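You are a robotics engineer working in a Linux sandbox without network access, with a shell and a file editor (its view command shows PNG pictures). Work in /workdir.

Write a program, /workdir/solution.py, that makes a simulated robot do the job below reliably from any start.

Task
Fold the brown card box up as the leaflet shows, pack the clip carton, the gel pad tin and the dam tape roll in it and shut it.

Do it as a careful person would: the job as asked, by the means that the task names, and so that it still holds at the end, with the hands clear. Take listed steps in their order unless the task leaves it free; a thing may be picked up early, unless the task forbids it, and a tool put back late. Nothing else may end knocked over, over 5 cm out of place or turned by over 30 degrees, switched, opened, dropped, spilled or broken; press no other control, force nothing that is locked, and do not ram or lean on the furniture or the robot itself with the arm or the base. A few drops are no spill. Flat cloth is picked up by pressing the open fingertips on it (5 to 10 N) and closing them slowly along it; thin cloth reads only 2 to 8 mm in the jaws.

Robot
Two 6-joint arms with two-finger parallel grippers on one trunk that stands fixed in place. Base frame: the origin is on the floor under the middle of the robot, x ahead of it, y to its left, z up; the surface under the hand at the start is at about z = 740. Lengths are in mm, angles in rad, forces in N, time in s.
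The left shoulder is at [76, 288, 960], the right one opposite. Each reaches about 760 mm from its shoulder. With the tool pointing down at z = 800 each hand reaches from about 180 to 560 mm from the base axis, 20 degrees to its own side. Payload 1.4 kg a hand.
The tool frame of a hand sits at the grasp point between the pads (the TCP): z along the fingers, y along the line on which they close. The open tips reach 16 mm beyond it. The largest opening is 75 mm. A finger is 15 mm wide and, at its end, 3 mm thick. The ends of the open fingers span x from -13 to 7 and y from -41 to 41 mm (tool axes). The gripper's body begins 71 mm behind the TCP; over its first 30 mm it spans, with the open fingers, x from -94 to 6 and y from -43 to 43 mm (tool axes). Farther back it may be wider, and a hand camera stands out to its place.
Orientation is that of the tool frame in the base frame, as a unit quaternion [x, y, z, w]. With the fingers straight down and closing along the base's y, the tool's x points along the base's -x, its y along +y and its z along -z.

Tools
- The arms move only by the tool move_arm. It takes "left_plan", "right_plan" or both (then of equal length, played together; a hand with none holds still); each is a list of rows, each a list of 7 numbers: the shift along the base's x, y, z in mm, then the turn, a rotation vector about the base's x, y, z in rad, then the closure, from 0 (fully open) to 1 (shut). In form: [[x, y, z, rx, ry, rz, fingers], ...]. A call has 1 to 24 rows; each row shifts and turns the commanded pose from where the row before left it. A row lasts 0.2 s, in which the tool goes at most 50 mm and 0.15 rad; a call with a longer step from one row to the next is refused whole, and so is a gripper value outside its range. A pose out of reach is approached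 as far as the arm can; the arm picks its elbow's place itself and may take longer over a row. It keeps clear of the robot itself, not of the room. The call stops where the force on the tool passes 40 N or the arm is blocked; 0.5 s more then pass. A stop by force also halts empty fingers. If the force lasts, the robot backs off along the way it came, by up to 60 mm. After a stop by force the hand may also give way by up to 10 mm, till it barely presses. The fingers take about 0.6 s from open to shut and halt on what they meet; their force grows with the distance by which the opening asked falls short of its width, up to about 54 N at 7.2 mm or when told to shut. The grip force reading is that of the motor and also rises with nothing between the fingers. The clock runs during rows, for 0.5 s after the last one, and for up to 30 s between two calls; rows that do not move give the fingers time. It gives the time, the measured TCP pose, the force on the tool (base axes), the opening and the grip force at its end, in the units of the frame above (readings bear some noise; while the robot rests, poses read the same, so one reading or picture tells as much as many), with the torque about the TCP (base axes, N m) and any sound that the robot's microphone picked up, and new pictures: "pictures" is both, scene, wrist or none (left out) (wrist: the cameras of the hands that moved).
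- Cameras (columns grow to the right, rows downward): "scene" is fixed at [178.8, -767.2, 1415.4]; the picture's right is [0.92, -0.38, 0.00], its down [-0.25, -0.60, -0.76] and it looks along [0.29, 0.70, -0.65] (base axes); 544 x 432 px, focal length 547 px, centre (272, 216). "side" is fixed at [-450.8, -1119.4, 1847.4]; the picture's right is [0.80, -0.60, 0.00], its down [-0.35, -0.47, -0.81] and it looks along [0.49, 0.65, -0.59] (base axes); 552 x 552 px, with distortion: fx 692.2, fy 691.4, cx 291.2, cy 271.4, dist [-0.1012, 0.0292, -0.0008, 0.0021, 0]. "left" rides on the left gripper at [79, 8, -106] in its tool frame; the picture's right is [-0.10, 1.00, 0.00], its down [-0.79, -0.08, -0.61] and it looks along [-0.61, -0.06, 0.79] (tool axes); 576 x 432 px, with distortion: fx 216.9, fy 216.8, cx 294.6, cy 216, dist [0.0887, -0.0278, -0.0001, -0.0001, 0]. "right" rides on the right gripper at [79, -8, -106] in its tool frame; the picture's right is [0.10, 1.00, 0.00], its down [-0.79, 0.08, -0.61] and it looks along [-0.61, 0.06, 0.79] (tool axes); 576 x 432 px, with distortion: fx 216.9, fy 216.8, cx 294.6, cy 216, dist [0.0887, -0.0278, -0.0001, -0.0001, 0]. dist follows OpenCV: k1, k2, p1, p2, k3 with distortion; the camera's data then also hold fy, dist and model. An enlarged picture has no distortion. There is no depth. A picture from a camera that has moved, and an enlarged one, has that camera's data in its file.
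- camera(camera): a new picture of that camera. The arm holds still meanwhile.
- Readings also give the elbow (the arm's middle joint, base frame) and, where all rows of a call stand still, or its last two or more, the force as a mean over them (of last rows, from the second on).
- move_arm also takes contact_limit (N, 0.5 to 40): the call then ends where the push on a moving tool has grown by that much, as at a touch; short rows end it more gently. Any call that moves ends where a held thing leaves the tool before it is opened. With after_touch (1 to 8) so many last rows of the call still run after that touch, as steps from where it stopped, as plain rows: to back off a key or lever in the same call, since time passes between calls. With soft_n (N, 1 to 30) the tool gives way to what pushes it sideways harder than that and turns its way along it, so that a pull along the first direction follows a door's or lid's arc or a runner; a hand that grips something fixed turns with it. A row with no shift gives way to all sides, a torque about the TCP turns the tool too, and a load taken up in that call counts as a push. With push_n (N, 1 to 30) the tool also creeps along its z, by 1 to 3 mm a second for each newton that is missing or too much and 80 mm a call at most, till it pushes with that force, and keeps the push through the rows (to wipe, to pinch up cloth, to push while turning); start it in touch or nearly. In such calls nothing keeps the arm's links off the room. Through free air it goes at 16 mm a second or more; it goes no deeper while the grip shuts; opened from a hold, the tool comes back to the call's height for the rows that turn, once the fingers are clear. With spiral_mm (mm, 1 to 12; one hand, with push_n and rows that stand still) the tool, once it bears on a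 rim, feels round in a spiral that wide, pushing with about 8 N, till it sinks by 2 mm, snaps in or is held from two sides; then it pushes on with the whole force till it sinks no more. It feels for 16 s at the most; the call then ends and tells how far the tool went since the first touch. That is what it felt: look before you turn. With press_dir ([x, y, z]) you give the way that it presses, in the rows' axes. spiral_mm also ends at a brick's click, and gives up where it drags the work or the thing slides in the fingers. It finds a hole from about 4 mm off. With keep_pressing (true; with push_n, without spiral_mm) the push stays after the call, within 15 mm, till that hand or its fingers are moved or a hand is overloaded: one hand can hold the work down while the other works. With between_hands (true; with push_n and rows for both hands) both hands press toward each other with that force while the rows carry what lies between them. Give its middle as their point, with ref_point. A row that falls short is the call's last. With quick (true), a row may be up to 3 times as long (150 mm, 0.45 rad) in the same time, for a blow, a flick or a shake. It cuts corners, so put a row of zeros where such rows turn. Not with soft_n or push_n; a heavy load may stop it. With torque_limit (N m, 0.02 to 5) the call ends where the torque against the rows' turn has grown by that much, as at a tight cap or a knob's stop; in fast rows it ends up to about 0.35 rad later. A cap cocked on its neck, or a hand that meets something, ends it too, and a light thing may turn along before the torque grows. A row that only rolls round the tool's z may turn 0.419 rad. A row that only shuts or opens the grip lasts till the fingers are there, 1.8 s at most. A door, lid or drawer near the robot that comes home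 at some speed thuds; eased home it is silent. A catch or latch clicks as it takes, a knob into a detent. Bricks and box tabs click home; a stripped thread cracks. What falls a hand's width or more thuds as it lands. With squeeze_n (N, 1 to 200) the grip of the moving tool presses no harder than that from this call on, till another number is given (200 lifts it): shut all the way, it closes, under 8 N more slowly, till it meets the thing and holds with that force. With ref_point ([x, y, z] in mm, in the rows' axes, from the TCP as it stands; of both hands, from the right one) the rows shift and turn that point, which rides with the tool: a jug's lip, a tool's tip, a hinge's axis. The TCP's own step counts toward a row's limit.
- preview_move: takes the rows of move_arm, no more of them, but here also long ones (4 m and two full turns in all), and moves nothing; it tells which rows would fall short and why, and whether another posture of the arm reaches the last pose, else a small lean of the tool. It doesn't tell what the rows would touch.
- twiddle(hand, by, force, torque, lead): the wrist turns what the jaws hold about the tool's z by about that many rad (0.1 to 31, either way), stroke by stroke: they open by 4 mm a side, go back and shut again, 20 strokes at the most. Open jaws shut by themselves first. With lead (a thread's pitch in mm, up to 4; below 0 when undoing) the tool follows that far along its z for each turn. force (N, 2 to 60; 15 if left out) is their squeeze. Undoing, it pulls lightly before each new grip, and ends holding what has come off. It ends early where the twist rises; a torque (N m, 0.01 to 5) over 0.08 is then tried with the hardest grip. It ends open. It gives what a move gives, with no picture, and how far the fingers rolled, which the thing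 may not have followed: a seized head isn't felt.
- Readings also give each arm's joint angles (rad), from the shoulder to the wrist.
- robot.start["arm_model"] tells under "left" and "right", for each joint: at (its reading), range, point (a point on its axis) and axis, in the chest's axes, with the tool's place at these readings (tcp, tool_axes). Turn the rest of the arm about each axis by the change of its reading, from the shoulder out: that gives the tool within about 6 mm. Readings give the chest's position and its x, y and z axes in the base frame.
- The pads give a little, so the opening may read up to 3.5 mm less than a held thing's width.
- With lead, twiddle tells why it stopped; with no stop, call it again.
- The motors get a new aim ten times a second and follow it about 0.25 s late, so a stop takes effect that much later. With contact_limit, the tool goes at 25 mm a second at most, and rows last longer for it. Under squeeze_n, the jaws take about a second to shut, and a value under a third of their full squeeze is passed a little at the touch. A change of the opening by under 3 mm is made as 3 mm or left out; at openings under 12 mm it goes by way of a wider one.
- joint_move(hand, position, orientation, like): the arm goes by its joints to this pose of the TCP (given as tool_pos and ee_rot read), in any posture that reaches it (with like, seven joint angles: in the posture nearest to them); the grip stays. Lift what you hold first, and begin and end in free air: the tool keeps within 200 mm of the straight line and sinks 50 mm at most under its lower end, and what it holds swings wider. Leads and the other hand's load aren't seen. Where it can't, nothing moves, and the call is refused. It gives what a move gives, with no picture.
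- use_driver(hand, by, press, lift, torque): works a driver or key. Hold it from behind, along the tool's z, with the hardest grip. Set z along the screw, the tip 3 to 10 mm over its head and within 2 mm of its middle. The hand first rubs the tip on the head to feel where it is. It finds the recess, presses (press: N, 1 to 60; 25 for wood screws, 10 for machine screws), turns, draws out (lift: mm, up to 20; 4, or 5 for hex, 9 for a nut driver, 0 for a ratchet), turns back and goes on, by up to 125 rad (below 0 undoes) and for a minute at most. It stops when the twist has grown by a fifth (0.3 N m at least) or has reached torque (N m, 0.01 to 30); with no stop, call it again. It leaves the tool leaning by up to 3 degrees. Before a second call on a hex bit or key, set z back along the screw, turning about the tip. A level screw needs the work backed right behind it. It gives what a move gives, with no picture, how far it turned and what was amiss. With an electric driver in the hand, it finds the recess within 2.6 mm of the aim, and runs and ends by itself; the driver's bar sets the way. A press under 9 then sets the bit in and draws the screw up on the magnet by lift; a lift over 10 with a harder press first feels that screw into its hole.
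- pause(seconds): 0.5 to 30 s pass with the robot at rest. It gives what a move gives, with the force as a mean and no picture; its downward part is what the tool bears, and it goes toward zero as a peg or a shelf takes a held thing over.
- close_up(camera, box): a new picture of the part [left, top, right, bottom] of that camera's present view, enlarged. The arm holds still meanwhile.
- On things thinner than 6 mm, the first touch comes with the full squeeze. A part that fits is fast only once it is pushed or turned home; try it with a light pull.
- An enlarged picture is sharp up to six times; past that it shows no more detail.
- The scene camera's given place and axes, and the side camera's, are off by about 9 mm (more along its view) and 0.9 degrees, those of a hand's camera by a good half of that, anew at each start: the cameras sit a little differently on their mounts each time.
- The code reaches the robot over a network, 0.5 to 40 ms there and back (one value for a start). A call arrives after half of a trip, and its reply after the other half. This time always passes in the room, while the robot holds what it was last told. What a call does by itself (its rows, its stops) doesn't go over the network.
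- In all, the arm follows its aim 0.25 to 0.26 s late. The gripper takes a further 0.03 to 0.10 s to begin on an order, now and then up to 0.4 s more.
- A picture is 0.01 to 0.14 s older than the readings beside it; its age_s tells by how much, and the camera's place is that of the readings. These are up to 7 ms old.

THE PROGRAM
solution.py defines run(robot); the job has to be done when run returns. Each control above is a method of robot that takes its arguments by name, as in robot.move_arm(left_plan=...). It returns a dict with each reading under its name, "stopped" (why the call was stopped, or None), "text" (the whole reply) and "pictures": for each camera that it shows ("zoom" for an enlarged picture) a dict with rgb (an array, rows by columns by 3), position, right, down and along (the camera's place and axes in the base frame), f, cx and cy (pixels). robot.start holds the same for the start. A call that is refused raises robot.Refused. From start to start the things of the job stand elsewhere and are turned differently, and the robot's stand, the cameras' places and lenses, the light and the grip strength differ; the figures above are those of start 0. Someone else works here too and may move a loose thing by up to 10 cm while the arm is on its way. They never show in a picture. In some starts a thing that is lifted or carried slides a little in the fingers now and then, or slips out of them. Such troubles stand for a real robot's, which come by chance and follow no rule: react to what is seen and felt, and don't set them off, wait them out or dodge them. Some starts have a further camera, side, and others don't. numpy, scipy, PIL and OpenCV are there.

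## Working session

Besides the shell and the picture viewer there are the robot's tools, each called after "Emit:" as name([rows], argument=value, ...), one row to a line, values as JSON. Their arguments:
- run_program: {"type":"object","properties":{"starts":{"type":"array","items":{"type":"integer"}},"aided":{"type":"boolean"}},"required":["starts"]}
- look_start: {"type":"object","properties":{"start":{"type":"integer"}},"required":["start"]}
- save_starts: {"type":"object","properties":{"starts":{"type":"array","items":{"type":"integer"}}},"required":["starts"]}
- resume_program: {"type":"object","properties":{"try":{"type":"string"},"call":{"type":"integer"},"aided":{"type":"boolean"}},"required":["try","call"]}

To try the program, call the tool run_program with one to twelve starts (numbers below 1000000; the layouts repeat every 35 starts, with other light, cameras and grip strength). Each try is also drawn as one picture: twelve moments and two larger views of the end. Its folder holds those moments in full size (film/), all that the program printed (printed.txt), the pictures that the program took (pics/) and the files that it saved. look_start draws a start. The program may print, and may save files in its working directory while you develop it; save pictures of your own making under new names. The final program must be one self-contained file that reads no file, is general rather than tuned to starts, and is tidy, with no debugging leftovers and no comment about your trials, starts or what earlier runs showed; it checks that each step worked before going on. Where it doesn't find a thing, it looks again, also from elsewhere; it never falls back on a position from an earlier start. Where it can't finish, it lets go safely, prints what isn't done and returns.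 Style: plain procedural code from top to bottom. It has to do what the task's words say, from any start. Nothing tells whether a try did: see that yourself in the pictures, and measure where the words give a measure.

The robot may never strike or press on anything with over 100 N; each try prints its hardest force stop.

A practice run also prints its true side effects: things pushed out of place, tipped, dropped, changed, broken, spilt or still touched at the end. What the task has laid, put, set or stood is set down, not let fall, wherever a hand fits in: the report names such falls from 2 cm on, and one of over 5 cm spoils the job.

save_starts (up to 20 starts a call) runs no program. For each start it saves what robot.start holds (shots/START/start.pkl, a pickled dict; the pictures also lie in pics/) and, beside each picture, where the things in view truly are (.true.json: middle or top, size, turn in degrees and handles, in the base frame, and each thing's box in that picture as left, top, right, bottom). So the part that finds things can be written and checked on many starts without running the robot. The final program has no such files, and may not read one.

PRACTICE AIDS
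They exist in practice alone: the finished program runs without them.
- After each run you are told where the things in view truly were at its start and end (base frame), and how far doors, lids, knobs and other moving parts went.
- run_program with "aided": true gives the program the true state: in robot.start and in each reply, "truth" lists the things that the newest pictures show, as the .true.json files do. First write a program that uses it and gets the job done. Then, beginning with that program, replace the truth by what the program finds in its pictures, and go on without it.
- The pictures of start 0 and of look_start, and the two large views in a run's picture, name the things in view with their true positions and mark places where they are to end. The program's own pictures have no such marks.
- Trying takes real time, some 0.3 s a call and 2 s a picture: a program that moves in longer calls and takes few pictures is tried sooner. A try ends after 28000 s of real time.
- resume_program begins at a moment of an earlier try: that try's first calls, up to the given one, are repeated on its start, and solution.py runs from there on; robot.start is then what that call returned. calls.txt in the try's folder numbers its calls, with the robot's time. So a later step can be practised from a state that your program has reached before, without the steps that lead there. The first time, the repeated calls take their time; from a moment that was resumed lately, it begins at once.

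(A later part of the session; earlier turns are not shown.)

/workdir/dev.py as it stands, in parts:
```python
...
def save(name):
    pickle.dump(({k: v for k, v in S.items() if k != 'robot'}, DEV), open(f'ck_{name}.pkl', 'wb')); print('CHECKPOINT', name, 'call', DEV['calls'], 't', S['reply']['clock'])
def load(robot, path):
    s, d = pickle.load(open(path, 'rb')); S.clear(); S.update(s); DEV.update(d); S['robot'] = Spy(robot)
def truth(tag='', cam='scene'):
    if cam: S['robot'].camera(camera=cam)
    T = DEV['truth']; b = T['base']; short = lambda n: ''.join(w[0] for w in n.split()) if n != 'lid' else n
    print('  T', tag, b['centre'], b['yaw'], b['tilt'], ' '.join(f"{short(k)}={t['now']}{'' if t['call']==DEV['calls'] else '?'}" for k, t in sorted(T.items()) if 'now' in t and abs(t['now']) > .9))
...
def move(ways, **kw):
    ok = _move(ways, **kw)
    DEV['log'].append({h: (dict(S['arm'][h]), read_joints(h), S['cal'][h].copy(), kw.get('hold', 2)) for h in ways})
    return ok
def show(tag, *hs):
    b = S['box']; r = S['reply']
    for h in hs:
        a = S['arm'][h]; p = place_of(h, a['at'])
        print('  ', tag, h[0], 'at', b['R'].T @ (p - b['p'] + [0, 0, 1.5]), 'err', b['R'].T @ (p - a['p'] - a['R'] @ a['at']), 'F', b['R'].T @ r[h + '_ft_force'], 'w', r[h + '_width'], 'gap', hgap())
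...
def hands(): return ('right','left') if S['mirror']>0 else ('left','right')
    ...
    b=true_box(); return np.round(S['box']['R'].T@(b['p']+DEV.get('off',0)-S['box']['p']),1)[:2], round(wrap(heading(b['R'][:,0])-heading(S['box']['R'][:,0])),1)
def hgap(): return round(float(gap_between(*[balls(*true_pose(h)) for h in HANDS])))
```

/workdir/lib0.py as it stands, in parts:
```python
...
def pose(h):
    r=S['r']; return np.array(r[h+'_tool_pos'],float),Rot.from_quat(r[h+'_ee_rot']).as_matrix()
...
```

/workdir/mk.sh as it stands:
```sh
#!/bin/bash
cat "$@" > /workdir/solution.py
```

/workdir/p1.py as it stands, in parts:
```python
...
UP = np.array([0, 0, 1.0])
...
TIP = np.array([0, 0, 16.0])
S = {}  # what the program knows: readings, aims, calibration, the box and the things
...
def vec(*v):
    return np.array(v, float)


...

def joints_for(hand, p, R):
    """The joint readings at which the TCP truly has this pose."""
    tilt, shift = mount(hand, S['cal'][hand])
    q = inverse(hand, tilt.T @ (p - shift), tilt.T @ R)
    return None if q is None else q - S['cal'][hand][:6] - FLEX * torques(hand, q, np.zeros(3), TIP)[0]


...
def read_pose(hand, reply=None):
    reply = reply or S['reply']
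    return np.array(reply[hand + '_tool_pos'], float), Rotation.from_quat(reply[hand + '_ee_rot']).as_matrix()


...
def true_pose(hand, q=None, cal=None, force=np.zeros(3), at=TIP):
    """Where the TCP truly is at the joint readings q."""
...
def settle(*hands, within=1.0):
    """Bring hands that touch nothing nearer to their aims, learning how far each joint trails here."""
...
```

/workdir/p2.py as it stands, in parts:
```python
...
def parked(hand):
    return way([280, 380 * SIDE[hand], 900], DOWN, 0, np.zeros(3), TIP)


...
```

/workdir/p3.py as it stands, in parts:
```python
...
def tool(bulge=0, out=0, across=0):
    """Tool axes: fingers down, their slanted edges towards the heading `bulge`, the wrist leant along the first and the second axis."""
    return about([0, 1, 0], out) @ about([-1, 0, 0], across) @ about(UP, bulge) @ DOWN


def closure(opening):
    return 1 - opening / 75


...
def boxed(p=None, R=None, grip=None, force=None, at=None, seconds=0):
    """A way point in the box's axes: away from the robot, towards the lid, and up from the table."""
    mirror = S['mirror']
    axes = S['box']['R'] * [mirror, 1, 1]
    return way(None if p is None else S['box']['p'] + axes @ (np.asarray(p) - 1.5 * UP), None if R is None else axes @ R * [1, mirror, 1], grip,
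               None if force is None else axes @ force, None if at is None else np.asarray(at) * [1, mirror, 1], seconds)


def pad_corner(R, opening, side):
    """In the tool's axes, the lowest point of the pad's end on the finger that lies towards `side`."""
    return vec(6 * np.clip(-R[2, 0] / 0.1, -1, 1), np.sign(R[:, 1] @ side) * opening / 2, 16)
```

Emit:
resume_program(try="runs/027_start15", call=45, aided=true)

```text
start 15: the program ran to its end; ended at 188 s after 15 calls; force stops 0; side effects: kit box is still touched; picture: runs/030_start15/film.png
truly, at the start (base frame, mm): brown card box middle [396.0, 35.0, 741.0], turned -13.0 degrees; clip carton middle [259.0, -199.0, 750.0], turned -35.0 degrees; brown card box inside top [396.0, 37.0, 743.0], turned -13.0 degrees; gel pad tin middle [375.0, -267.0, 749.0], turned 139.0 degrees; dam tape roll middle [257.0, 340.0, 749.0], turned -87.0 degrees; brown card box left back ear middle [309.0, 151.0, 741.0], turned to 0.0 degrees (shut 90.0, open 0.0); brown card box back wall middle [417.0, 127.0, 741.0], turned to -0.0 degrees (shut 90.0, open 0.0); brown card box left lid wing middle [340.0, 239.0, 741.0], turned to 0.0 degrees (shut 90.0, open 0.0); brown card box lid middle [437.0, 213.0, 741.0], turned to -0.0 degrees (shut 90.0, open 0.0); brown card box left side middle [287.0, 61.0, 741.0], turned to -0.0 degrees (shut 90.0, open 0.0); brown card box lid flap middle [456.0, 295.0, 741.0], turned to 0.0 degrees (shut 90.0, open 0.0); brown card box right back ear middle [525.0, 101.0, 741.0], turned to 0.0 degrees (shut 90.0, open 0.0); brown card box right lid wing middle [536.0, 193.0, 741.0], turned to 0.0 degrees (shut 90.0, open 0.0); brown card box inner wall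 middle [362.0, -110.0, 741.0], turned to 0.0 degrees (shut 90.0, open 0.0); brown card box wall top middle [368.0, -83.0, 741.0], turned to -0.0 degrees (shut 90.0, open 0.0); brown card box right side middle [504.0, 10.0, 741.0], turned to -0.0 degrees (shut 90.0, open 0.0)
truly, at the end (base frame, mm): brown card box middle [427.0, -45.0, 741.0], turned -1.0 degrees; clip carton middle [258.0, -201.0, 750.0], turned -39.0 degrees; brown card box inside top [427.0, -43.0, 743.0], turned -1.0 degrees; gel pad tin middle [317.0, -247.0, 749.0], turned 136.0 degrees; dam tape roll middle [257.0, 340.0, 749.0], turned -87.0 degrees; brown card box back wall middle [429.0, 49.0, 741.0], turned to 0.1 degrees (shut 90.0, open 0.0); brown card box front wall middle [426.0, -139.0, 742.0], turned to 0.2 degrees (shut 90.0, open 0.0); brown card box right side middle [539.0, -46.0, 742.0], turned to 0.9 degrees (shut 90.0, open 0.0); brown card box left side middle [316.0, -44.0, 742.0], turned to 0.2 degrees (shut 90.0, open 0.0); brown card box wall top middle [426.0, -167.0, 742.0], turned to -0.2 degrees (shut 90.0, open 0.0); brown card box right back ear middle [539.0, 47.0, 742.0], turned to 0.3 degrees (shut 90.0, open 0.0); brown card box left back ear middle [318.0, 50.0, 742.0], turned to 0.2 degrees (shut 90.0, open 0.0); brown card box right front ear middle [537.0, -141.0, 742.0], turned to 0.3 degrees (shut 90.0, open 0.0); brown card box left front ear middle [315.0, -139.0, 742.0], turned to -0.0 degrees (shut 90.0, open 0.0); brown card box inner wall middle [426.0, -194.0, 742.0], turned to 0.2 degrees (shut 90.0, open 0.0); brown card box lid middle [430.0, 137.0, 742.0], turned to -0.0 degrees (shut 90.0, open 0.0)
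truly, parts that move: brown card box left back ear turns from 90 (shut) to 0 (open) degrees: 0 at the start, 0 to 0.2 on the way, 0.2 at the end; brown card box back wall turns from 90 (shut) to 0 (open) degrees: -0 at the start, -0 to 0.1 on the way, 0.1 at the end; brown card box left lid wing turns from 90 (shut) to 0 (open) degrees: 0 at the start, 0 to 0 on the way, 0 at the end; brown card box lid turns from 90 (shut) to 0 (open) degrees: -0 at the start, -0 to -0 on the way, -0 at the end; brown card box left side turns from 90 (shut) to 0 (open) degrees: -0 at the start, -0 to 0.2 on the way, 0.2 at the end; brown card box lid flap turns from 90 (shut) to 0 (open) degrees: 0 at the start, 0 to 0 on the way, 0 at the end; brown card box right back ear turns from 90 (shut) to 0 (open) degrees: 0 at the start, 0 to 0.3 on the way, 0.3 at the end; brown card box right lid wing turns from 90 (shut) to 0 (open) degrees: 0 at the start, 0 to 0 on the way, 0 at the end
   STOP 48 stopped in row 8 (left hand): the arm was blocked; the commanded pose is now the measured one []
TRIAL 8 14
   STOP 51 stopped in row 7 (left hand): the arm was blocked (arm near the other arm); the commanded pose is now the measured one ['left hand out of reach, approached as far as the arm can: row 6 (row 6: the arm would meet the other arm; short by 25.0 mm and 0.07 rad)', 'right hand out of reach, approached as far as the arm can: row 6 (row 6: the arm would meet the other arm; short by 10.0 mm and 0.035 rad)']
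   pushed r at [-134.1   -9.3    0.4] err [ 0. -0. -0.] F [-0.8  0.1  1.8] w 49.2 gap 35
   pushed l at [42.7 -0.6  3.6] err [0. 0. 0.] F [ 6.1 -0.9  1.3] w 0.0 gap 35
   arc 6 r at [-72.9   1.8  18.8] err [63.  11.8 13.2] F [-2.4 -1.9 -3.5] w 48.8 gap 17
TRIAL 5 20
   STOP 54 None ['right hand out of reach, approached as far as the arm can: row 2 (row 2: the arm would meet the other arm; short by 21.0 mm and 0.017 rad)']
   STOP 56 stopped in row 4 (left hand): the arm was blocked; the commanded pose is now the measured one ['left hand out of reach, approached as far as the arm can: row 3 (row 3: the arm would meet the other arm; short by 9.0 mm and 0.035 rad)']
   pushed r at [-81.4   4.8  14.3] err [ 0. -0.  0.] F [-0.  -0.5  0. ] w 60.0 gap 17
   pushed l at [48.2  1.   1.9] err [-0.  0.  0.] F [ 5.4 -1.7  3.4] w 0.0 gap 17
   arc 6 r at [-35.8  14.7  57.5] err [100.1  24.7  51.9] F [ 3.   3.9 -1.7] w 60.0 gap 9
   STOP 58 stopped in row 7 (left hand): the arm was blocked; the commanded pose is now the measured one []
  T released [427.0, -45.0, 741.0] -1.0 0
```

```bash
cd /workdir; cat > x3.py <<'E'
def run(robot):
    load(robot,'/workdir/runs/027_start15/ck_p2.pkl')
    F,L=hands()
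    move({F:parked(F),L:parked(L)})
    v=-10; P=18; N=12
    for s in (1,-1):
        w=58; R=tool(90,s*4,0); at=vec(0,np.sign(R[0,1]*-s)*w/2,16); u=83*s
        move({F:[boxed([u,v,60],R,closure(w),[0,0,0],at=at),boxed([u,v,10])]}); settle(F); show('above',F)
        move({F:[boxed([u,v,3]),boxed(force=-P*UP)]},speed=30); show('down',F)
        move({F:boxed(grip=1,seconds=.2)},hold=6,squeeze_n=N); w=S['reply'][F+'_width']; at=at*[1,0,1]+[0,np.sign(at[1])*w/2,0]
        show('pinched',F); print(S['reply'][F+'_grasp_force']); truth(cam=F)
        for a in (0,6,12,18,25,35,45):
            ok=move({F:boxed([u,v,3],tool(90,-s*a,0),at=at,seconds=.4)},hold=3); show(f'roll {a}',F); print('   lean',np.degrees(np.arcsin(true_pose(F,force=S['arm'][F]['force'],at=at)[1][0,2])).round(1),S['reply'][F+'_grasp_force'],S['reply'][F+'_wrist_torque'])
            truth(cam=F)
            if not ok or S['reply'][F+'_width']<w-12: break
        move({F:boxed(grip=closure(70),force=-5*UP)},squeeze_n=200); truth('open',cam=F)
        move({F:[boxed(force=[0,0,0]),boxed([u-20*s,v,80]),boxed(R=tool(90))]}); truth('released',cam=F)
E
./mk.sh p1.py p2.py p3.py dev.py x3.py
```

```text
(no output)
```

Emit:
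resume_program(try="runs/027_start15", call=45, aided=true)

```text
start 15: the program crashed; ended at 158 s after 1 calls; force stops 0; side effects: none; picture: runs/031_start15/film.png
truly, at the start (base frame, mm): brown card box middle [396.0, 35.0, 741.0], turned -13.0 degrees; clip carton middle [259.0, -199.0, 750.0], turned -35.0 degrees; brown card box inside top [396.0, 37.0, 743.0], turned -13.0 degrees; gel pad tin middle [375.0, -267.0, 749.0], turned 139.0 degrees; dam tape roll middle [257.0, 340.0, 749.0], turned -87.0 degrees; brown card box left back ear middle [309.0, 151.0, 741.0], turned to 0.0 degrees (shut 90.0, open 0.0); brown card box back wall middle [417.0, 127.0, 741.0], turned to -0.0 degrees (shut 90.0, open 0.0); brown card box left lid wing middle [340.0, 239.0, 741.0], turned to 0.0 degrees (shut 90.0, open 0.0); brown card box lid middle [437.0, 213.0, 741.0], turned to -0.0 degrees (shut 90.0, open 0.0); brown card box left side middle [287.0, 61.0, 741.0], turned to -0.0 degrees (shut 90.0, open 0.0); brown card box lid flap middle [456.0, 295.0, 741.0], turned to 0.0 degrees (shut 90.0, open 0.0); brown card box right back ear middle [525.0, 101.0, 741.0], turned to 0.0 degrees (shut 90.0, open 0.0); brown card box right lid wing middle [536.0, 193.0, 741.0], turned to 0.0 degrees (shut 90.0, open 0.0); brown card box inner wall middle [362.0, -110.0, 741.0], turned to 0.0 degrees (shut 90.0, open 0.0); brown card box wall top middle [368.0, -83.0, 741.0], turned to -0.0 degrees (shut 90.0, open 0.0); brown card box right side middle [504.0, 10.0, 741.0], turned to -0.0 degrees (shut 90.0, open 0.0)
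truly, at the end (base frame, mm): brown card box middle [386.0, -48.0, 742.0], turned 0.0 degrees; clip carton middle [258.0, -201.0, 750.0], turned -39.0 degrees; brown card box inside top [386.0, -46.0, 743.0], turned 0.0 degrees; gel pad tin middle [317.0, -247.0, 749.0], turned 136.0 degrees; dam tape roll middle [257.0, 340.0, 749.0], turned -87.0 degrees; brown card box lid flap middle [385.0, 219.0, 741.0], turned to 0.0 degrees (shut 90.0, open 0.0); brown card box inner wall middle [386.0, -197.0, 742.0], turned to 0.2 degrees (shut 90.0, open 0.0); brown card box left front ear middle [275.0, -143.0, 742.0], turned to -0.0 degrees (shut 90.0, open 0.0); brown card box wall top middle [386.0, -169.0, 742.0], turned to -0.2 degrees (shut 90.0, open 0.0); brown card box left lid wing middle [285.0, 137.0, 742.0], turned to 0.0 degrees (shut 90.0, open 0.0); brown card box front wall middle [386.0, -141.0, 742.0], turned to -0.0 degrees (shut 90.0, open 0.0); brown card box lid middle [385.0, 135.0, 742.0], turned to -0.0 degrees (shut 90.0, open 0.0); brown card box right lid wing middle [486.0, 138.0, 742.0], turned to 0.0 degrees (shut 90.0, open 0.0); brown card box right front ear middle [497.0, -142.0, 742.0], turned to 0.2 degrees (shut 90.0, open 0.0); brown card box left side middle [275.0, -48.0, 742.0], turned to 0.1 degrees (shut 90.0, open 0.0); brown card box left back ear middle [274.0, 45.0, 742.0], turned to 0.2 degrees (shut 90.0, open 0.0)
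truly, parts that move: brown card box left back ear turns from 90 (shut) to 0 (open) degrees: 0 at the start, 0 to 0.2 on the way, 0.2 at the end; brown card box back wall turns from 90 (shut) to 0 (open) degrees: -0 at the start, -0 to -0 on the way, 0 at the end; brown card box left lid wing turns from 90 (shut) to 0 (open) degrees: 0 at the start, 0 to 0 on the way, 0 at the end; brown card box lid turns from 90 (shut) to 0 (open) degrees: -0 at the start, -0 to -0 on the way, -0 at the end; brown card box left side turns from 90 (shut) to 0 (open) degrees: -0 at the start, -0 to 0.1 on the way, 0.1 at the end; brown card box lid flap turns from 90 (shut) to 0 (open) degrees: 0 at the start, 0 to 0 on the way, 0 at the end; brown card box right back ear turns from 90 (shut) to 0 (open) degrees: 0 at the start, 0 to 0 on the way, 0 at the end; brown card box right lid wing turns from 90 (shut) to 0 (open) degrees: 0 at the start, 0 to 0 on the way, 0 at the end
Traceback (most recent call last):
  File "solution.py", line 770, in run
    move({F:[boxed([u,v,60],R,closure(w),[0,0,0],at=at),boxed([u,v,10])]}); settle(F); show('above',F)
    ~~~~^^^^^^^^^^^^^^^^^^^^^^^^^^^^^^^^^^^^^^^^^^^^^^^^^^^^^^^^^^^^^^^^^^
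  File "solution.py", line 741, in move
    ok = _move(ways, **kw)
  File "solution.py", line 218, in move
    plan = {h: aims(h, path) for h, path in sample(ways, speed, turn).items()}
               ~~~~^^^^^^^^^
  File "solution.py", line 206, in aims
    raise Trouble(f'the {hand} hand does not reach {np.round(state["p"])}')
<run_path>.Trouble: the right hand does not reach [507. -58. 814.]
```

```bash
cd /workdir; cat > dry.py <<'E'
import sys,runpy,pickle,numpy as np,os,io,contextlib
from scipy.spatial.transform import Rotation as Rot
os.chdir('/tmp'); G={}; exec(open('/workdir/solution.py').read(),G); S=G['S']
class Fake:
    Refused=Exception; start={}
    def reply(s,grips={}):
        r=dict(S['reply'],stopped=None,text='',truth=[])
        return r
    def move_arm(s,**kw): return s.reply()
    def __getattr__(s,n): return lambda **kw: s.reply()
om=G['_move']; worst=[]
def mv(ways,**kw):
    w={h:x if isinstance(x,list) else [x] for h,x in ways.items()}
    path=G['sample'](w,kw.get('speed',200),kw.get('turn',.65)); info=[]
    for h in path:
        m=min(G['margin'](h,s['p'],s['R']) for s in path[h]); e=min((G['balls'](s['p'],s['R'])[:,0]-G['BALLS'][:,3]).min() for s in path[h]); info.append(f'{h[0]} m={m:.2f} x={e:.0f}')
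    n=len(next(iter(path.values()))); pose=lambda h,i:(path[h][i] if h in path else S['arm'][h])
    g=min(G['gap_between'](*[G['balls'](pose(h,i)['p'],pose(h,i)['R']) for h in G['HANDS']]) for i in range(n))
    ln=sys._getframe(2).f_lineno; bad=any(float(i.split()[1][2:])<.1 or float(i.split()[2][2:])<150 for i in info) or g<10
    if bad or '-v' in sys.argv: sys.stderr.write(f"{'!!' if bad else '  '} line {ln} {info} gap={g:.0f} {[np.round(path[h][-1]['p']) for h in path]}\n")
    try: ok=om(ways,**kw)
    except G['Trouble'] as e:
        sys.stderr.write(f'   {e}\n')
        for h in path: S['arm'][h].update(path[h][-1])
        return True
    r=S['reply']=dict(S['reply'])
    for h in path:
        a=S['arm'][h]; q=G['joints_for'](h,a['p'],a['R']); p,R=G['forward'](h,q)[:2]
        r[h+'_tool_pos']=p; r[h+'_ee_rot']=Rot.from_matrix(R).as_quat(); r[h+'_width']=75*(1-a['grip']) if 'squeeze_n' not in kw or kw['squeeze_n']>100 else r[h+'_width']
    return True
G['_move']=mv
for n in ('truth','hzoom','zoom','save','settle','observe','look'): G[n]=lambda *a,**k:None
G['ang']=lambda *a:[0]*len(a)
with contextlib.redirect_stdout(io.StringIO()): G['run'](Fake())
print('dry ok')
E
sed -i 's/v=-10; P=18/P=18/; s/for s in (1,-1):/for s,v,b in ((-1,-10,90),(1,-50,90)):/; s/tool(90,s\*4,0)/tool(b,s*4,-10*(s>0))/; s/tool(90,-s\*a,0)/tool(b,-s*a,-10*(s>0))/' x3.py; ./mk.sh p1.py p2.py p3.py dev.py x3.py; python dry.py
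```

```text
dry ok
```

Emit:
resume_program(try="runs/027_start15", call=45, aided=true)

```text
start 15: the program crashed; ended at 184 s after 20 calls; force stops 0; side effects: kit box left side is still touched; picture: runs/032_start15/film.png
truly, at the start (base frame, mm): brown card box middle [396.0, 35.0, 741.0], turned -13.0 degrees; clip carton middle [259.0, -199.0, 750.0], turned -35.0 degrees; brown card box inside top [396.0, 37.0, 743.0], turned -13.0 degrees; gel pad tin middle [375.0, -267.0, 749.0], turned 139.0 degrees; dam tape roll middle [257.0, 340.0, 749.0], turned -87.0 degrees; brown card box left back ear middle [309.0, 151.0, 741.0], turned to 0.0 degrees (shut 90.0, open 0.0); brown card box back wall middle [417.0, 127.0, 741.0], turned to -0.0 degrees (shut 90.0, open 0.0); brown card box left lid wing middle [340.0, 239.0, 741.0], turned to 0.0 degrees (shut 90.0, open 0.0); brown card box lid middle [437.0, 213.0, 741.0], turned to -0.0 degrees (shut 90.0, open 0.0); brown card box left side middle [287.0, 61.0, 741.0], turned to -0.0 degrees (shut 90.0, open 0.0); brown card box lid flap middle [456.0, 295.0, 741.0], turned to 0.0 degrees (shut 90.0, open 0.0); brown card box right back ear middle [525.0, 101.0, 741.0], turned to 0.0 degrees (shut 90.0, open 0.0); brown card box right lid wing middle [536.0, 193.0, 741.0], turned to 0.0 degrees (shut 90.0, open 0.0); brown card box inner wall middle [362.0, -110.0, 741.0], turned to 0.0 degrees (shut 90.0, open 0.0); brown card box wall top middle [368.0, -83.0, 741.0], turned to -0.0 degrees (shut 90.0, open 0.0); brown card box right side middle [504.0, 10.0, 741.0], turned to -0.0 degrees (shut 90.0, open 0.0)
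truly, at the end (base frame, mm): brown card box middle [383.0, -48.0, 741.0], turned 0.0 degrees; clip carton middle [258.0, -201.0, 750.0], turned -39.0 degrees; brown card box inside top [383.0, -46.0, 743.0], turned 0.0 degrees; dam tape roll middle [257.0, 340.0, 749.0], turned -87.0 degrees; brown card box left side middle [278.0, -48.0, 757.0], turned to 39.2 degrees (shut 90.0, open 0.0); brown card box left front ear middle [278.0, -143.0, 757.0], turned to 0.0 degrees (shut 90.0, open 0.0); brown card box left back ear middle [278.0, 45.0, 757.0], turned to 0.2 degrees (shut 90.0, open 0.0); brown card box front wall middle [383.0, -141.0, 742.0], turned to 0.1 degrees (shut 90.0, open 0.0); brown card box back wall middle [383.0, 46.0, 741.0], turned to 0.1 degrees (shut 90.0, open 0.0); brown card box wall top middle [383.0, -169.0, 742.0], turned to -0.2 degrees (shut 90.0, open 0.0); brown card box inner wall middle [383.0, -197.0, 742.0], turned to 0.2 degrees (shut 90.0, open 0.0); brown card box left lid wing middle [283.0, 137.0, 742.0], turned to 0.0 degrees (shut 90.0, open 0.0); brown card box right side middle [494.0, -47.0, 742.0], turned to 0.3 degrees (shut 90.0, open 0.0); brown card box lid middle [383.0, 135.0, 742.0], turned to -0.0 degrees (shut 90.0, open 0.0); brown card box right front ear middle [494.0, -142.0, 742.0], turned to 0.2 degrees (shut 90.0, open 0.0); brown card box right back ear middle [494.0, 46.0, 742.0], turned to 0.3 degrees (shut 90.0, open 0.0)
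truly, parts that move: brown card box left back ear turns from 90 (shut) to 0 (open) degrees: 0 at the start, 0 to 0.2 on the way, 0.2 at the end; brown card box back wall turns from 90 (shut) to 0 (open) degrees: -0 at the start, -0 to 0.1 on the way, 0.1 at the end; brown card box left lid wing turns from 90 (shut) to 0 (open) degrees: 0 at the start, 0 to 0 on the way, 0 at the end; brown card box lid turns from 90 (shut) to 0 (open) degrees: -0 at the start, -0 to -0 on the way, -0 at the end; brown card box left side turns from 90 (shut) to 0 (open) degrees: -0 at the start, -0 to 39.2 on the way, 39.2 at the end; brown card box lid flap turns from 90 (shut) to 0 (open) degrees: 0 at the start, 0 to 0 on the way, 0 at the end; brown card box right back ear turns from 90 (shut) to 0 (open) degrees: 0 at the start, 0 to 0.3 on the way, 0.3 at the end; brown card box right lid wing turns from 90 (shut) to 0 (open) degrees: 0 at the start, 0 to 0 on the way, 0 at the end
   above r at [-82.3 -10.3   9.5] err [ 0.7 -0.3 -0.5] F [ 0.6  1.3 -2.8] w 59.0 gap 299
   down r at [-83.6  -9.5   3. ] err [-0.6  0.5  0. ] F [ 2.5  0.9 22.2] w 58.4 gap 301
   pinched r at [-85.   -9.3   2.6] err [-2.   0.7 -0.4] F [ 0.6  0.1 22.6] w 48.4 gap 301
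11.2
  T  [383.0, -48.0, 742.0] 0.0 0 
   roll 0 r at [-88.5 -10.7   2.2] err [-5.5 -0.7 -0.8] F [-4.1 -1.7 18.3] w 48.2 gap 299
   lean -0.5 10.9 [0.07, -0.69, -0.04]
  T  [383.0, -48.0, 741.0] 0.0 0 ls=3.6
   roll 6 r at [-88.3 -10.3   2.3] err [-5.3 -0.3 -0.7] F [-4.9 -3.4 19.3] w 48.0 gap 296
   lean -6.5 9.4 [0.03, -0.73, 0.01]
  T  [383.0, -48.0, 741.0] 0.0 0 ls=9.8
   roll 12 r at [-88.3 -10.2   2.9] err [-5.3 -0.2 -0.1] F [-5.8 -3.3 18.5] w 47.8 gap 296
   lean -13.0 8.7 [0.1, -0.74, 0.05]
  T  [383.0, -48.0, 741.0] 0.0 0 ls=16.5
   roll 18 r at [-88.2 -10.    2.8] err [-5.2 -0.  -0.2] F [-5.1 -2.5 19.2] w 47.6 gap 296
   lean -18.9 7.5 [0.12, -0.69, 0.05]
  T  [383.0, -48.0, 741.0] 0.0 0 ls=22.4
   roll 25 r at [-88.7 -10.    2.7] err [-5.7 -0.  -0.3] F [-6.3 -2.8 18.7] w 46.2 gap 298
   lean -25.9 7.9 [0.06, -0.56, -0.02]
  T  [383.0, -48.0, 741.0] 0.0 0 ls=29.0
   roll 35 r at [-88.5 -10.4   3.2] err [-5.5 -0.4  0.2] F [-7.4 -3.5 18.9] w 44.8 gap 303
   lean -36.2 9.0 [0.03, -0.42, -0.01]
  T  [383.0, -48.0, 741.0] 0.0 0 ls=39.2
Traceback (most recent call last):
  File "solution.py", line 775, in run
    ok=move({F:boxed([u,v,3],tool(b,-s*a,-10*(s>0)),at=at,seconds=.4)},hold=3); show(f'roll {a}',F); print('   lean',np.degrees(np.arcsin(true_pose(F,force=S['arm'][F]['force'],at=at)[1][0,2])).round(1),S['reply'][F+'_grasp_force'],S['reply'][F+'_wrist_torque'])
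  File "solution.py", line 741, in move
    ok = _move(ways, **kw)
  File "solution.py", line 218, in move
    plan = {h: aims(h, path) for h, path in sample(ways, speed, turn).items()}
               ~~~~^^^^^^^^^
  File "solution.py", line 206, in aims
    raise Trouble(f'the {hand} hand does not reach {np.round(state["p"])}')
<run_path>.Trouble: the right hand does not reach [305. -58. 771.]
```

```bash
cd /workdir; cat > x3.py <<'E'
def run(robot):
    load(robot,'/workdir/runs/027_start15/ck_p2.pkl')
    F,L=hands()
    move({F:parked(F),L:parked(L)})
    P=18; N=12
    for s,v,b,ac in ((-1,-10,90,0),(1,-50,90,-10)):
        w=60; R=tool(b,s*4,ac); inner=lambda w: pad_corner(R,w,[-s,0,0]); u=81*s
        move({F:[boxed([u,v,70],R,closure(w),[0,0,0],at=inner(w)),boxed([u,v,10])]}); settle(F); show('above',F)
        move({F:[boxed([u,v,3]),boxed(force=-P*UP)]},speed=30); show('down',F)
        for stroke in range(4):
            move({F:boxed(grip=1,seconds=.2)},hold=6,squeeze_n=N); w=S['reply'][F+'_width']
            show('pinched',F); truth(cam=F)
            if w<8: break
            ok=move({F:boxed([u,v,3],tool(b,-s*33,ac),at=inner(w))},hold=3,turn=.4); show('rolled',F); truth(cam=F)
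            w=min(S['reply'][F+'_width']+22,62)
            move({F:boxed([u,v,3],grip=closure(w),at=inner(w),force=-8*UP,seconds=.8)},squeeze_n=200); truth('open',cam=F)
            move({F:[boxed([u,v,3],tool(b,s*2,ac)),boxed(force=-P*UP)]}); show('back',F)
        move({F:boxed([u,v,3],tool(b,-s*14,ac),at=inner(w))},hold=3,turn=.4,squeeze_n=30); show('over',F); truth(cam=F)
        move({F:[boxed(R=tool(b,0,ac),force=-3*UP),boxed(grip=closure(25),at=vec(0,0,16),seconds=.6)]},squeeze_n=200)
        move({F:[boxed(force=[0,0,0]),boxed([85*s,v,80])]}); truth('released',cam=F)
    move({F:parked(F)}); truth(); save('sides')
E
./mk.sh p1.py p2.py p3.py dev.py x3.py; python dry.py
```

```text
dry ok
```

Emit:
resume_program(try="runs/027_start15", call=45, aided=true)

```text
start 15: the program ran to its end; ended at 249 s after 52 calls; force stops 0; side effects: none; picture: runs/033_start15/film.png
truly, at the start (base frame, mm): brown card box middle [396.0, 35.0, 741.0], turned -13.0 degrees; clip carton middle [259.0, -199.0, 750.0], turned -35.0 degrees; brown card box inside top [396.0, 37.0, 743.0], turned -13.0 degrees; gel pad tin middle [375.0, -267.0, 749.0], turned 139.0 degrees; dam tape roll middle [257.0, 340.0, 749.0], turned -87.0 degrees; brown card box left back ear middle [309.0, 151.0, 741.0], turned to 0.0 degrees (shut 90.0, open 0.0); brown card box back wall middle [417.0, 127.0, 741.0], turned to -0.0 degrees (shut 90.0, open 0.0); brown card box left lid wing middle [340.0, 239.0, 741.0], turned to 0.0 degrees (shut 90.0, open 0.0); brown card box lid middle [437.0, 213.0, 741.0], turned to -0.0 degrees (shut 90.0, open 0.0); brown card box left side middle [287.0, 61.0, 741.0], turned to -0.0 degrees (shut 90.0, open 0.0); brown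 card box lid flap middle [456.0, 295.0, 741.0], turned to 0.0 degrees (shut 90.0, open 0.0); brown card box right back ear middle [525.0, 101.0, 741.0], turned to 0.0 degrees (shut 90.0, open 0.0); brown card box right lid wing middle [536.0, 193.0, 741.0], turned to 0.0 degrees (shut 90.0, open 0.0); brown card box inner wall middle [362.0, -110.0, 741.0], turned to 0.0 degrees (shut 90.0, open 0.0); brown card box wall top middle [368.0, -83.0, 741.0], turned to -0.0 degrees (shut 90.0, open 0.0); brown card box right side middle [504.0, 10.0, 741.0], turned to -0.0 degrees (shut 90.0, open 0.0)
truly, at the end (base frame, mm): brown card box middle [376.0, -33.0, 742.0], turned -3.0 degrees; clip carton middle [252.0, -201.0, 750.0], turned -39.0 degrees; brown card box inside top [376.0, -31.0, 743.0], turned -3.0 degrees; gel pad tin middle [317.0, -247.0, 749.0], turned 136.0 degrees; dam tape roll middle [257.0, 340.0, 749.0], turned -87.0 degrees; brown card box lid flap middle [392.0, 233.0, 741.0], turned to 0.0 degrees (shut 90.0, open 0.0); brown card box inner wall middle [367.0, -181.0, 742.0], turned to 0.2 degrees (shut 90.0, open 0.0); brown card box left lid wing middle [287.0, 158.0, 742.0], turned to 0.2 degrees (shut 90.0, open 0.0); brown card box wall top middle [368.0, -154.0, 742.0], turned to -0.2 degrees (shut 90.0, open 0.0); brown card box left front ear middle [262.0, -121.0, 753.0], turned to 0.1 degrees (shut 90.0, open 0.0); brown card box lid middle [387.0, 149.0, 742.0], turned to 0.0 degrees (shut 90.0, open 0.0); brown card box front wall middle [370.0, -126.0, 742.0], turned to 0.1 degrees (shut 90.0, open 0.0); brown card box left back ear middle [273.0, 67.0, 753.0], turned to 0.2 degrees (shut 90.0, open 0.0); brown card box right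 lid wing middle [487.0, 146.0, 742.0], turned to 0.1 degrees (shut 90.0, open 0.0); brown card box right front ear middle [481.0, -134.0, 742.0], turned to 0.8 degrees (shut 90.0, open 0.0); brown card box back wall middle [381.0, 61.0, 742.0], turned to -0.0 degrees (shut 90.0, open 0.0)
truly, parts that move: brown card box left back ear turns from 90 (shut) to 0 (open) degrees: 0 at the start, 0 to 0.3 on the way, 0.2 at the end; brown card box back wall turns from 90 (shut) to 0 (open) degrees: -0 at the start, -0.1 to 0.1 on the way, -0 at the end; brown card box left lid wing turns from 90 (shut) to 0 (open) degrees: 0 at the start, 0 to 0.2 on the way, 0.2 at the end; brown card box lid turns from 90 (shut) to 0 (open) degrees: -0 at the start, -0.1 to -0 on the way, 0 at the end; brown card box left side turns from 90 (shut) to 0 (open) degrees: -0 at the start, -0 to 56.2 on the way, 26.7 at the end; brown card box lid flap turns from 90 (shut) to 0 (open) degrees: 0 at the start, 0 to 0 on the way, 0 at the end; brown card box right back ear turns from 90 (shut) to 0 (open) degrees: 0 at the start, 0 to 0.2 on the way, 0.2 at the end; brown card box right lid wing turns from 90 (shut) to 0 (open) degrees: 0 at the start, 0 to 0.1 on the way, 0.1 at the end
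t [-80.5  -9.5   9.2] err [ 0.5  0.5 -0.8] F [-2.5 -2.9  0.8] w 59.0 gap 299
   down r at [-82.8  -8.6   2.4] err [-1.8  1.4 -0.6] F [ 3.1  0.4 23.5] w 58.4 gap 301
   pinched r at [-83.6  -8.8   2.3] err [-2.6  1.2 -0.7] F [ 1.4  0.8 21.1] w 51.4 gap 302
  T  [382.0, -48.0, 741.0] 0.0 0 
   rolled r at [-85.3  -9.    2.4] err [-4.3  1.  -0.6] F [-5.9 -2.6 18.7] w 44.8 gap 302
  T  [385.0, -47.0, 741.0] 0.0 0 ls=36.3
  T open [385.0, -47.0, 741.0] 0.0 0 ls=14.5
   back r at [-88.9 -10.2   2.8] err [-7.9 -0.2 -0.2] F [ 0.3  1.4 16.6] w 61.6 gap 302
   pinched r at [-83.8  -9.4   3.1] err [-2.8  0.6  0.1] F [-0.4 -0.7 15.6] w 45.2 gap 302
  T  [383.0, -47.0, 742.0] 0.0 0 ls=9.9
   rolled r at [-89.4 -10.8   3.8] err [-8.4 -0.8  0.8] F [-6.2 -3.4 18.3] w 44.8 gap 303
  T  [383.0, -47.0, 741.0] 0.0 0 ls=46.6
  T open [383.0, -47.0, 741.0] 0.0 0 ls=20.5
   back r at [-91.3 -11.6   3.2] err [-10.3  -1.6   0.2] F [ 0.5  1.7 17.2] w 61.6 gap 303
   pinched r at [-86.2 -10.3   3.2] err [-5.2 -0.3  0.2] F [ 0.5  1.4 15.5] w 44.8 gap 303
  T  [380.0, -46.0, 742.0] 0.0 0 ls=14.1
   rolled r at [-91.7 -10.8   3.6] err [-10.7  -0.8   0.6] F [-8.  -4.4 18.9] w 44.4 gap 304
  T  [380.0, -46.0, 741.0] 0.0 0 ls=51.1
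  T open [380.0, -46.0, 741.0] 0.0 0 ls=23.2
   back r at [-92.7 -11.1   2.8] err [-11.7  -1.1  -0.2] F [ 0.8  1.9 17.4] w 61.4 gap 304
   pinched r at [-87.1 -10.5   3. ] err [-6.1 -0.5 -0. ] F [ 0.9  0.8 18.4] w 44.6 gap 304
  T  [378.0, -46.0, 742.0] 0.0 0 ls=18.3
   rolled r at [-92.9 -10.9   3.6] err [-11.9  -0.9   0.6] F [-8.2 -4.9 18.2] w 43.6 gap 304
  T  [378.0, -46.0, 741.0] 0.0 0 ls=56.2
  T open [378.0, -46.0, 741.0] 0.0 0 ls=26.8
   back r at [-94.3 -11.3   2.7] err [-13.3  -1.3  -0.3] F [ 0.   2.3 18.1] w 61.6 gap 304
   over r at [-94.  -11.1   2.6] err [-13.   -1.1  -0.4] F [-5.3 -3.  19.2] w 61.2 gap 298
  T  [378.0, -46.0, 741.0] 0.0 0 ls=23.0
  T released [407.0, -40.0, 742.0] 1.0 0 ls=27.2
   above r at [ 80.9 -50.4   8.3] err [-0.1 -0.4 -1.7] F [ 9.7  3.7 -1.1] w 60.2 gap 386
   down r at [ 80.4 -51.4   4.9] err [-0.6 -1.4  1.9] F [-0.4  0.7 22.9] w 59.6 gap 385
   pinched r at [ 94.6 -49.3   1.7] err [13.6  0.7 -1.3] F [ 1.2  0.9 19.8] w 0.0 gap 387
  T  [407.0, -39.0, 742.0] 1.0 0 ls=27.1
   over r at [ 96.6 -49.    2.5] err [15.6  1.  -0.5] F [ 6.6  0.1 12.3] w 0.0 gap 370
  T  [384.0, -34.0, 742.0] -2.0 0 ls=26.7
  T released [376.0, -33.0, 742.0] -3.0 0 ls=26.7
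  T  [376.0, -33.0, 742.0] -3.0 0 ls=26.7?
CHECKPOINT sides call 97 t 248.8
```

```bash
cd /workdir; cat > x3.py <<'E'
def run(robot):
    load(robot,'/workdir/runs/023_start12/ck_cal.pkl')
    P=20; N=12; v=30
    for F,m in (('right',1),):
        S['mirror']=m
        w=62; R=tool(90,4); inner=lambda w: pad_corner(R,w,[-1,0,0]); u=79
        move({F:[boxed([u,v,70],R,closure(w),[0,0,0],at=inner(w)),boxed([u,v,10])]}); settle(F); show('above',F)
        move({F:[boxed([u,v,3]),boxed(force=-P*UP)]},speed=30); show('down',F)
        move({F:boxed(grip=1,seconds=.2)},hold=6,squeeze_n=N); w=S['reply'][F+'_width']
        show('pinched',F); truth(cam=F)
        for a in (35,50):
            ok=move({F:boxed([u,v,3],tool(90,-a),at=inner(w))},hold=3,turn=.4); show('rolled',F); truth(cam=F)
        move({F:boxed([u,v,3],tool(90,-25))},turn=.4)
        move({F:boxed([u,v,3],grip=closure(70),at=inner(70),force=-3*UP,seconds=.8)},squeeze_n=200); truth('open',cam=F)
        move({F:[boxed(force=[0,0,0]),boxed([u,v,60])]})
        arc=lambda t,r,**k: boxed([86.5+r*np.cos(np.radians(t)),v,1.5+r*np.sin(np.radians(t))],tool(90,90-t),at=TIP,**k)
        move({F:[arc(36,90,grip=closure(32)),boxed([140,v,32]),boxed([110,v,17])]}); show('around',F); truth(cam=F)
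        move({F:boxed(grip=1)},hold=5); show('gripped',F); truth(cam=F)
        t0=36
        for t1 in (90,110,130,150):
            move({F:[arc(t,26,force=-6*UP) for t in np.linspace(t0,t1,int(abs(t1-t0)/10)+2)[1:]]},hold=3); show(f'at {t1}',F); print(S['reply'][F+'_wrist_torque']); truth(cam=F)
            t0=.62*(t1-13)+5
            move({F:[arc(t,26) for t in np.linspace(t1,t0,int(abs(t1-t0)/10)+2)[1:]]})
            move({F:boxed(grip=closure(30),force=[0,0,0])},hold=4); truth('free',cam=F)
            move({F:boxed(grip=1)},hold=4)
        move({F:boxed(grip=closure(30))},hold=4); move({F:arc(t0,90)}); S['robot'].pause(seconds=20); truth('later',cam=F)
E
./mk.sh p1.py p2.py p3.py dev.py x3.py; python dry.py
```

```text
dry ok!! line 774 ['r m=0.01 x=241'] gap=295 [array([ 353., -123.,  777.])]
!! line 783 ['r m=-1.00 x=238'] gap=264 [array([351., -87., 762.])]
   the right hand does not reach [351. -93. 770.]
!! line 785 ['r m=-0.37 x=238'] gap=265 [array([ 353., -123.,  783.])]
   the right hand does not reach [351. -89. 765.]
```

Emit:
resume_program(try="runs/023_start12", call=15, aided=true)

```text
start 12: the program crashed; ended at 132 s after 36 calls; force stops 0; side effects: kit box right side is still touched; picture: runs/034_start12/film.png
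truly, at the start (base frame, mm): brown card box middle [316.0, -39.0, 741.0], turned -86.0 degrees; clip carton middle [433.0, -305.0, 750.0], turned 31.0 degrees; brown card box inside top [318.0, -39.0, 743.0], turned -86.0 degrees; gel pad tin middle [323.0, -341.0, 749.0], turned -97.0 degrees; dam tape roll middle [405.0, 160.0, 749.0], turned -166.0 degrees; brown card box left side middle [308.0, 72.0, 741.0], turned to 0.0 degrees (shut 90.0, open 0.0); brown card box left front ear middle [214.0, 65.0, 741.0], turned to -0.0 degrees (shut 90.0, open 0.0); brown card box front wall middle [223.0, -46.0, 741.0], turned to -0.0 degrees (shut 90.0, open 0.0); brown card box wall top middle [195.0, -48.0, 741.0], turned to -0.0 degrees (shut 90.0, open 0.0); brown card box inner wall middle [168.0, -50.0, 741.0], turned to -0.0 degrees (shut 90.0, open 0.0); brown card box left back ear middle [401.0, 78.0, 741.0], turned to 0.0 degrees (shut 90.0, open 0.0); brown card box back wall middle [410.0, -33.0, 741.0], turned to -0.0 degrees (shut 90.0, open 0.0); brown card box right side middle [324.0, -150.0, 741.0], turned to 0.0 degrees (shut 90.0, open 0.0); brown card box right front ear middle [229.0, -157.0, 741.0], turned to -0.0 degrees (shut 90.0, open 0.0); brown card box left lid wing middle [494.0, 74.0, 741.0], turned to 0.0 degrees (shut 90.0, open 0.0); brown card box right back ear middle [417.0, -143.0, 741.0], turned to 0.0 degrees (shut 90.0, open 0.0)
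truly, at the end (base frame, mm): brown card box middle [318.0, -38.0, 742.0], turned -85.0 degrees; clip carton middle [433.0, -305.0, 750.0], turned 31.0 degrees; brown card box inside top [319.0, -38.0, 744.0], turned -85.0 degrees; gel pad tin middle [323.0, -341.0, 749.0], turned -97.0 degrees; dam tape roll middle [405.0, 160.0, 749.0], turned -166.0 degrees; brown card box right side middle [325.0, -129.0, 767.0], turned to 76.7 degrees (shut 90.0, open 0.0); brown card box right back ear middle [418.0, -122.0, 767.0], turned to 0.1 degrees (shut 90.0, open 0.0); brown card box right front ear middle [230.0, -137.0, 766.0], turned to -0.0 degrees (shut 90.0, open 0.0); brown card box back wall middle [411.0, -30.0, 742.0], turned to -0.2 degrees (shut 90.0, open 0.0); brown card box front wall middle [224.0, -45.0, 742.0], turned to 0.1 degrees (shut 90.0, open 0.0); brown card box right lid wing middle [510.0, -123.0, 743.0], turned to 0.0 degrees (shut 90.0, open 0.0); brown card box wall top middle [196.0, -48.0, 742.0], turned to -0.0 degrees (shut 90.0, open 0.0); brown card box lid middle [499.0, -23.0, 742.0], turned to -0.1 degrees (shut 90.0, open 0.0); brown card box inner wall middle [169.0, -50.0, 742.0], turned to -0.0 degrees (shut 90.0, open 0.0); brown card box left side middle [308.0, 73.0, 742.0], turned to 0.4 degrees (shut 90.0, open 0.0); brown card box left back ear middle [401.0, 80.0, 742.0], turned to 0.4 degrees (shut 90.0, open 0.0)
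truly, parts that move: brown card box left side turns from 90 (shut) to 0 (open) degrees: 0 at the start, 0 to 0.4 on the way, 0.4 at the end; brown card box left front ear turns from 90 (shut) to 0 (open) degrees: -0 at the start, -0 to -0 on the way, -0 at the end; brown card box front wall turns from 90 (shut) to 0 (open) degrees: -0 at the start, -0 to 0.3 on the way, 0.1 at the end; brown card box wall top turns from 90 (shut) to 0 (open) degrees: -0 at the start, -0 to -0 on the way, -0 at the end; brown card box inner wall turns from 90 (shut) to 0 (open) degrees: -0 at the start, -0 to -0 on the way, -0 at the end; brown card box left back ear turns from 90 (shut) to 0 (open) degrees: 0 at the start, 0 to 0.4 on the way, 0.4 at the end; brown card box back wall turns from 90 (shut) to 0 (open) degrees: -0 at the start, -0.2 to 0.3 on the way, -0.2 at the end; brown card box right side turns from 90 (shut) to 0 (open) degrees: 0 at the start, 0 to 128.6 on the way, 76.7 at the end
   above r at [79.2 29.5 10.2] err [ 0.2 -0.5  0.2] F [ 0.2 -1.1 -3.4] w 61.0 gap 434
   down r at [80.7 28.7  1.7] err [ 1.7 -1.3 -1.3] F [-3.1  1.9 21.7] w 60.8 gap 435
   pinched r at [80.6 28.7  1.6] err [ 1.6 -1.3 -1.4] F [-0.9 -1.7 21.7] w 55.4 gap 435
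  T  [317.0, -42.0, 741.0] -86.0 0 
   rolled r at [84.6 28.5  0.1] err [ 5.6 -1.5 -2.9] F [ 5.7 -4.2 20.5] w 44.6 gap 329
  T  [317.0, -40.0, 741.0] -86.0 0 rs=38.3
   rolled r at [84.7 28.3 -0.3] err [ 5.7 -1.7 -3.3] F [ 6.8 -4.6 20.9] w 44.0 gap 301
  T  [317.0, -40.0, 741.0] -86.0 0 rs=52.9
  T open [316.0, -40.0, 741.0] -86.0 0 rs=23.9
   around r at [110.8  21.7  15.4] err [ 0.8 -8.3 -1.6] F [2.9 0.4 4.4] w 32.4 gap 531
  T  [317.0, -40.0, 741.0] -86.0 0 rs=23.9
   gripped r at [105.4  26.1  16.7] err [-4.6 -3.9 -0.3] F [1.2 0.4 3.7] w 2.2 gap 526
  T  [319.0, -35.0, 742.0] -87.0 0 rs=34.1
   at 90 r at [82.2 28.  27.9] err [-4.3 -2.   0.4] F [ 2.5 -4.6  6.4] w 2.2 gap 396
[0.31, -0.02, 0.2]
  T  [318.0, -33.0, 741.0] -85.0 0 rs=87.9
  T free [318.0, -36.0, 741.0] -86.0 0 rs=44.0
   at 110 r at [75.5 28.5 21.8] err [-2.1 -1.5 -4.1] F [ 4.7 -3.8  5.1] w 1.9 gap 338
[0.12, 0.27, 0.12]
  T  [321.0, -35.0, 741.0] -85.0 0 rs=108.6
  T free [319.0, -42.0, 741.0] -86.0 0 rs=55.6
   at 130 r at [66.4 28.9 15.9] err [-3.4 -1.1 -5.5] F [ 7.1 -5.   6.1] w 1.9 gap 285
[0.08, 0.31, 0.02]
  T  [322.0, -31.0, 741.0] -85.0 0 rs=128.6
  T free [318.0, -41.0, 741.0] -86.0 0 rs=66.9
Traceback (most recent call last):
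  File "solution.py", line 783, in run
    move({F:[arc(t,26,force=-6*UP) for t in np.linspace(t0,t1,int(abs(t1-t0)/10)+2)[1:]]},hold=3); show(f'at {t1}',F); print(S['reply'][F+'_wrist_torque']); truth(cam=F)
    ~~~~^^^^^^^^^^^^^^^^^^^^^^^^^^^^^^^^^^^^^^^^^^^^^^^^^^^^^^^^^^^^^^^^^^^^^^^^^^^^^^^^^^^^^^^^^
  File "solution.py", line 741, in move
    ok = _move(ways, **kw)
  File "solution.py", line 218, in move
    plan = {h: aims(h, path) for h, path in sample(ways, speed, turn).items()}
               ~~~~^^^^^^^^^
  File "solution.py", line 206, in aims
    raise Trouble(f'the {hand} hand does not reach {np.round(state["p"])}')
<run_path>.Trouble: the right hand does not reach [351. -93. 770.]
```

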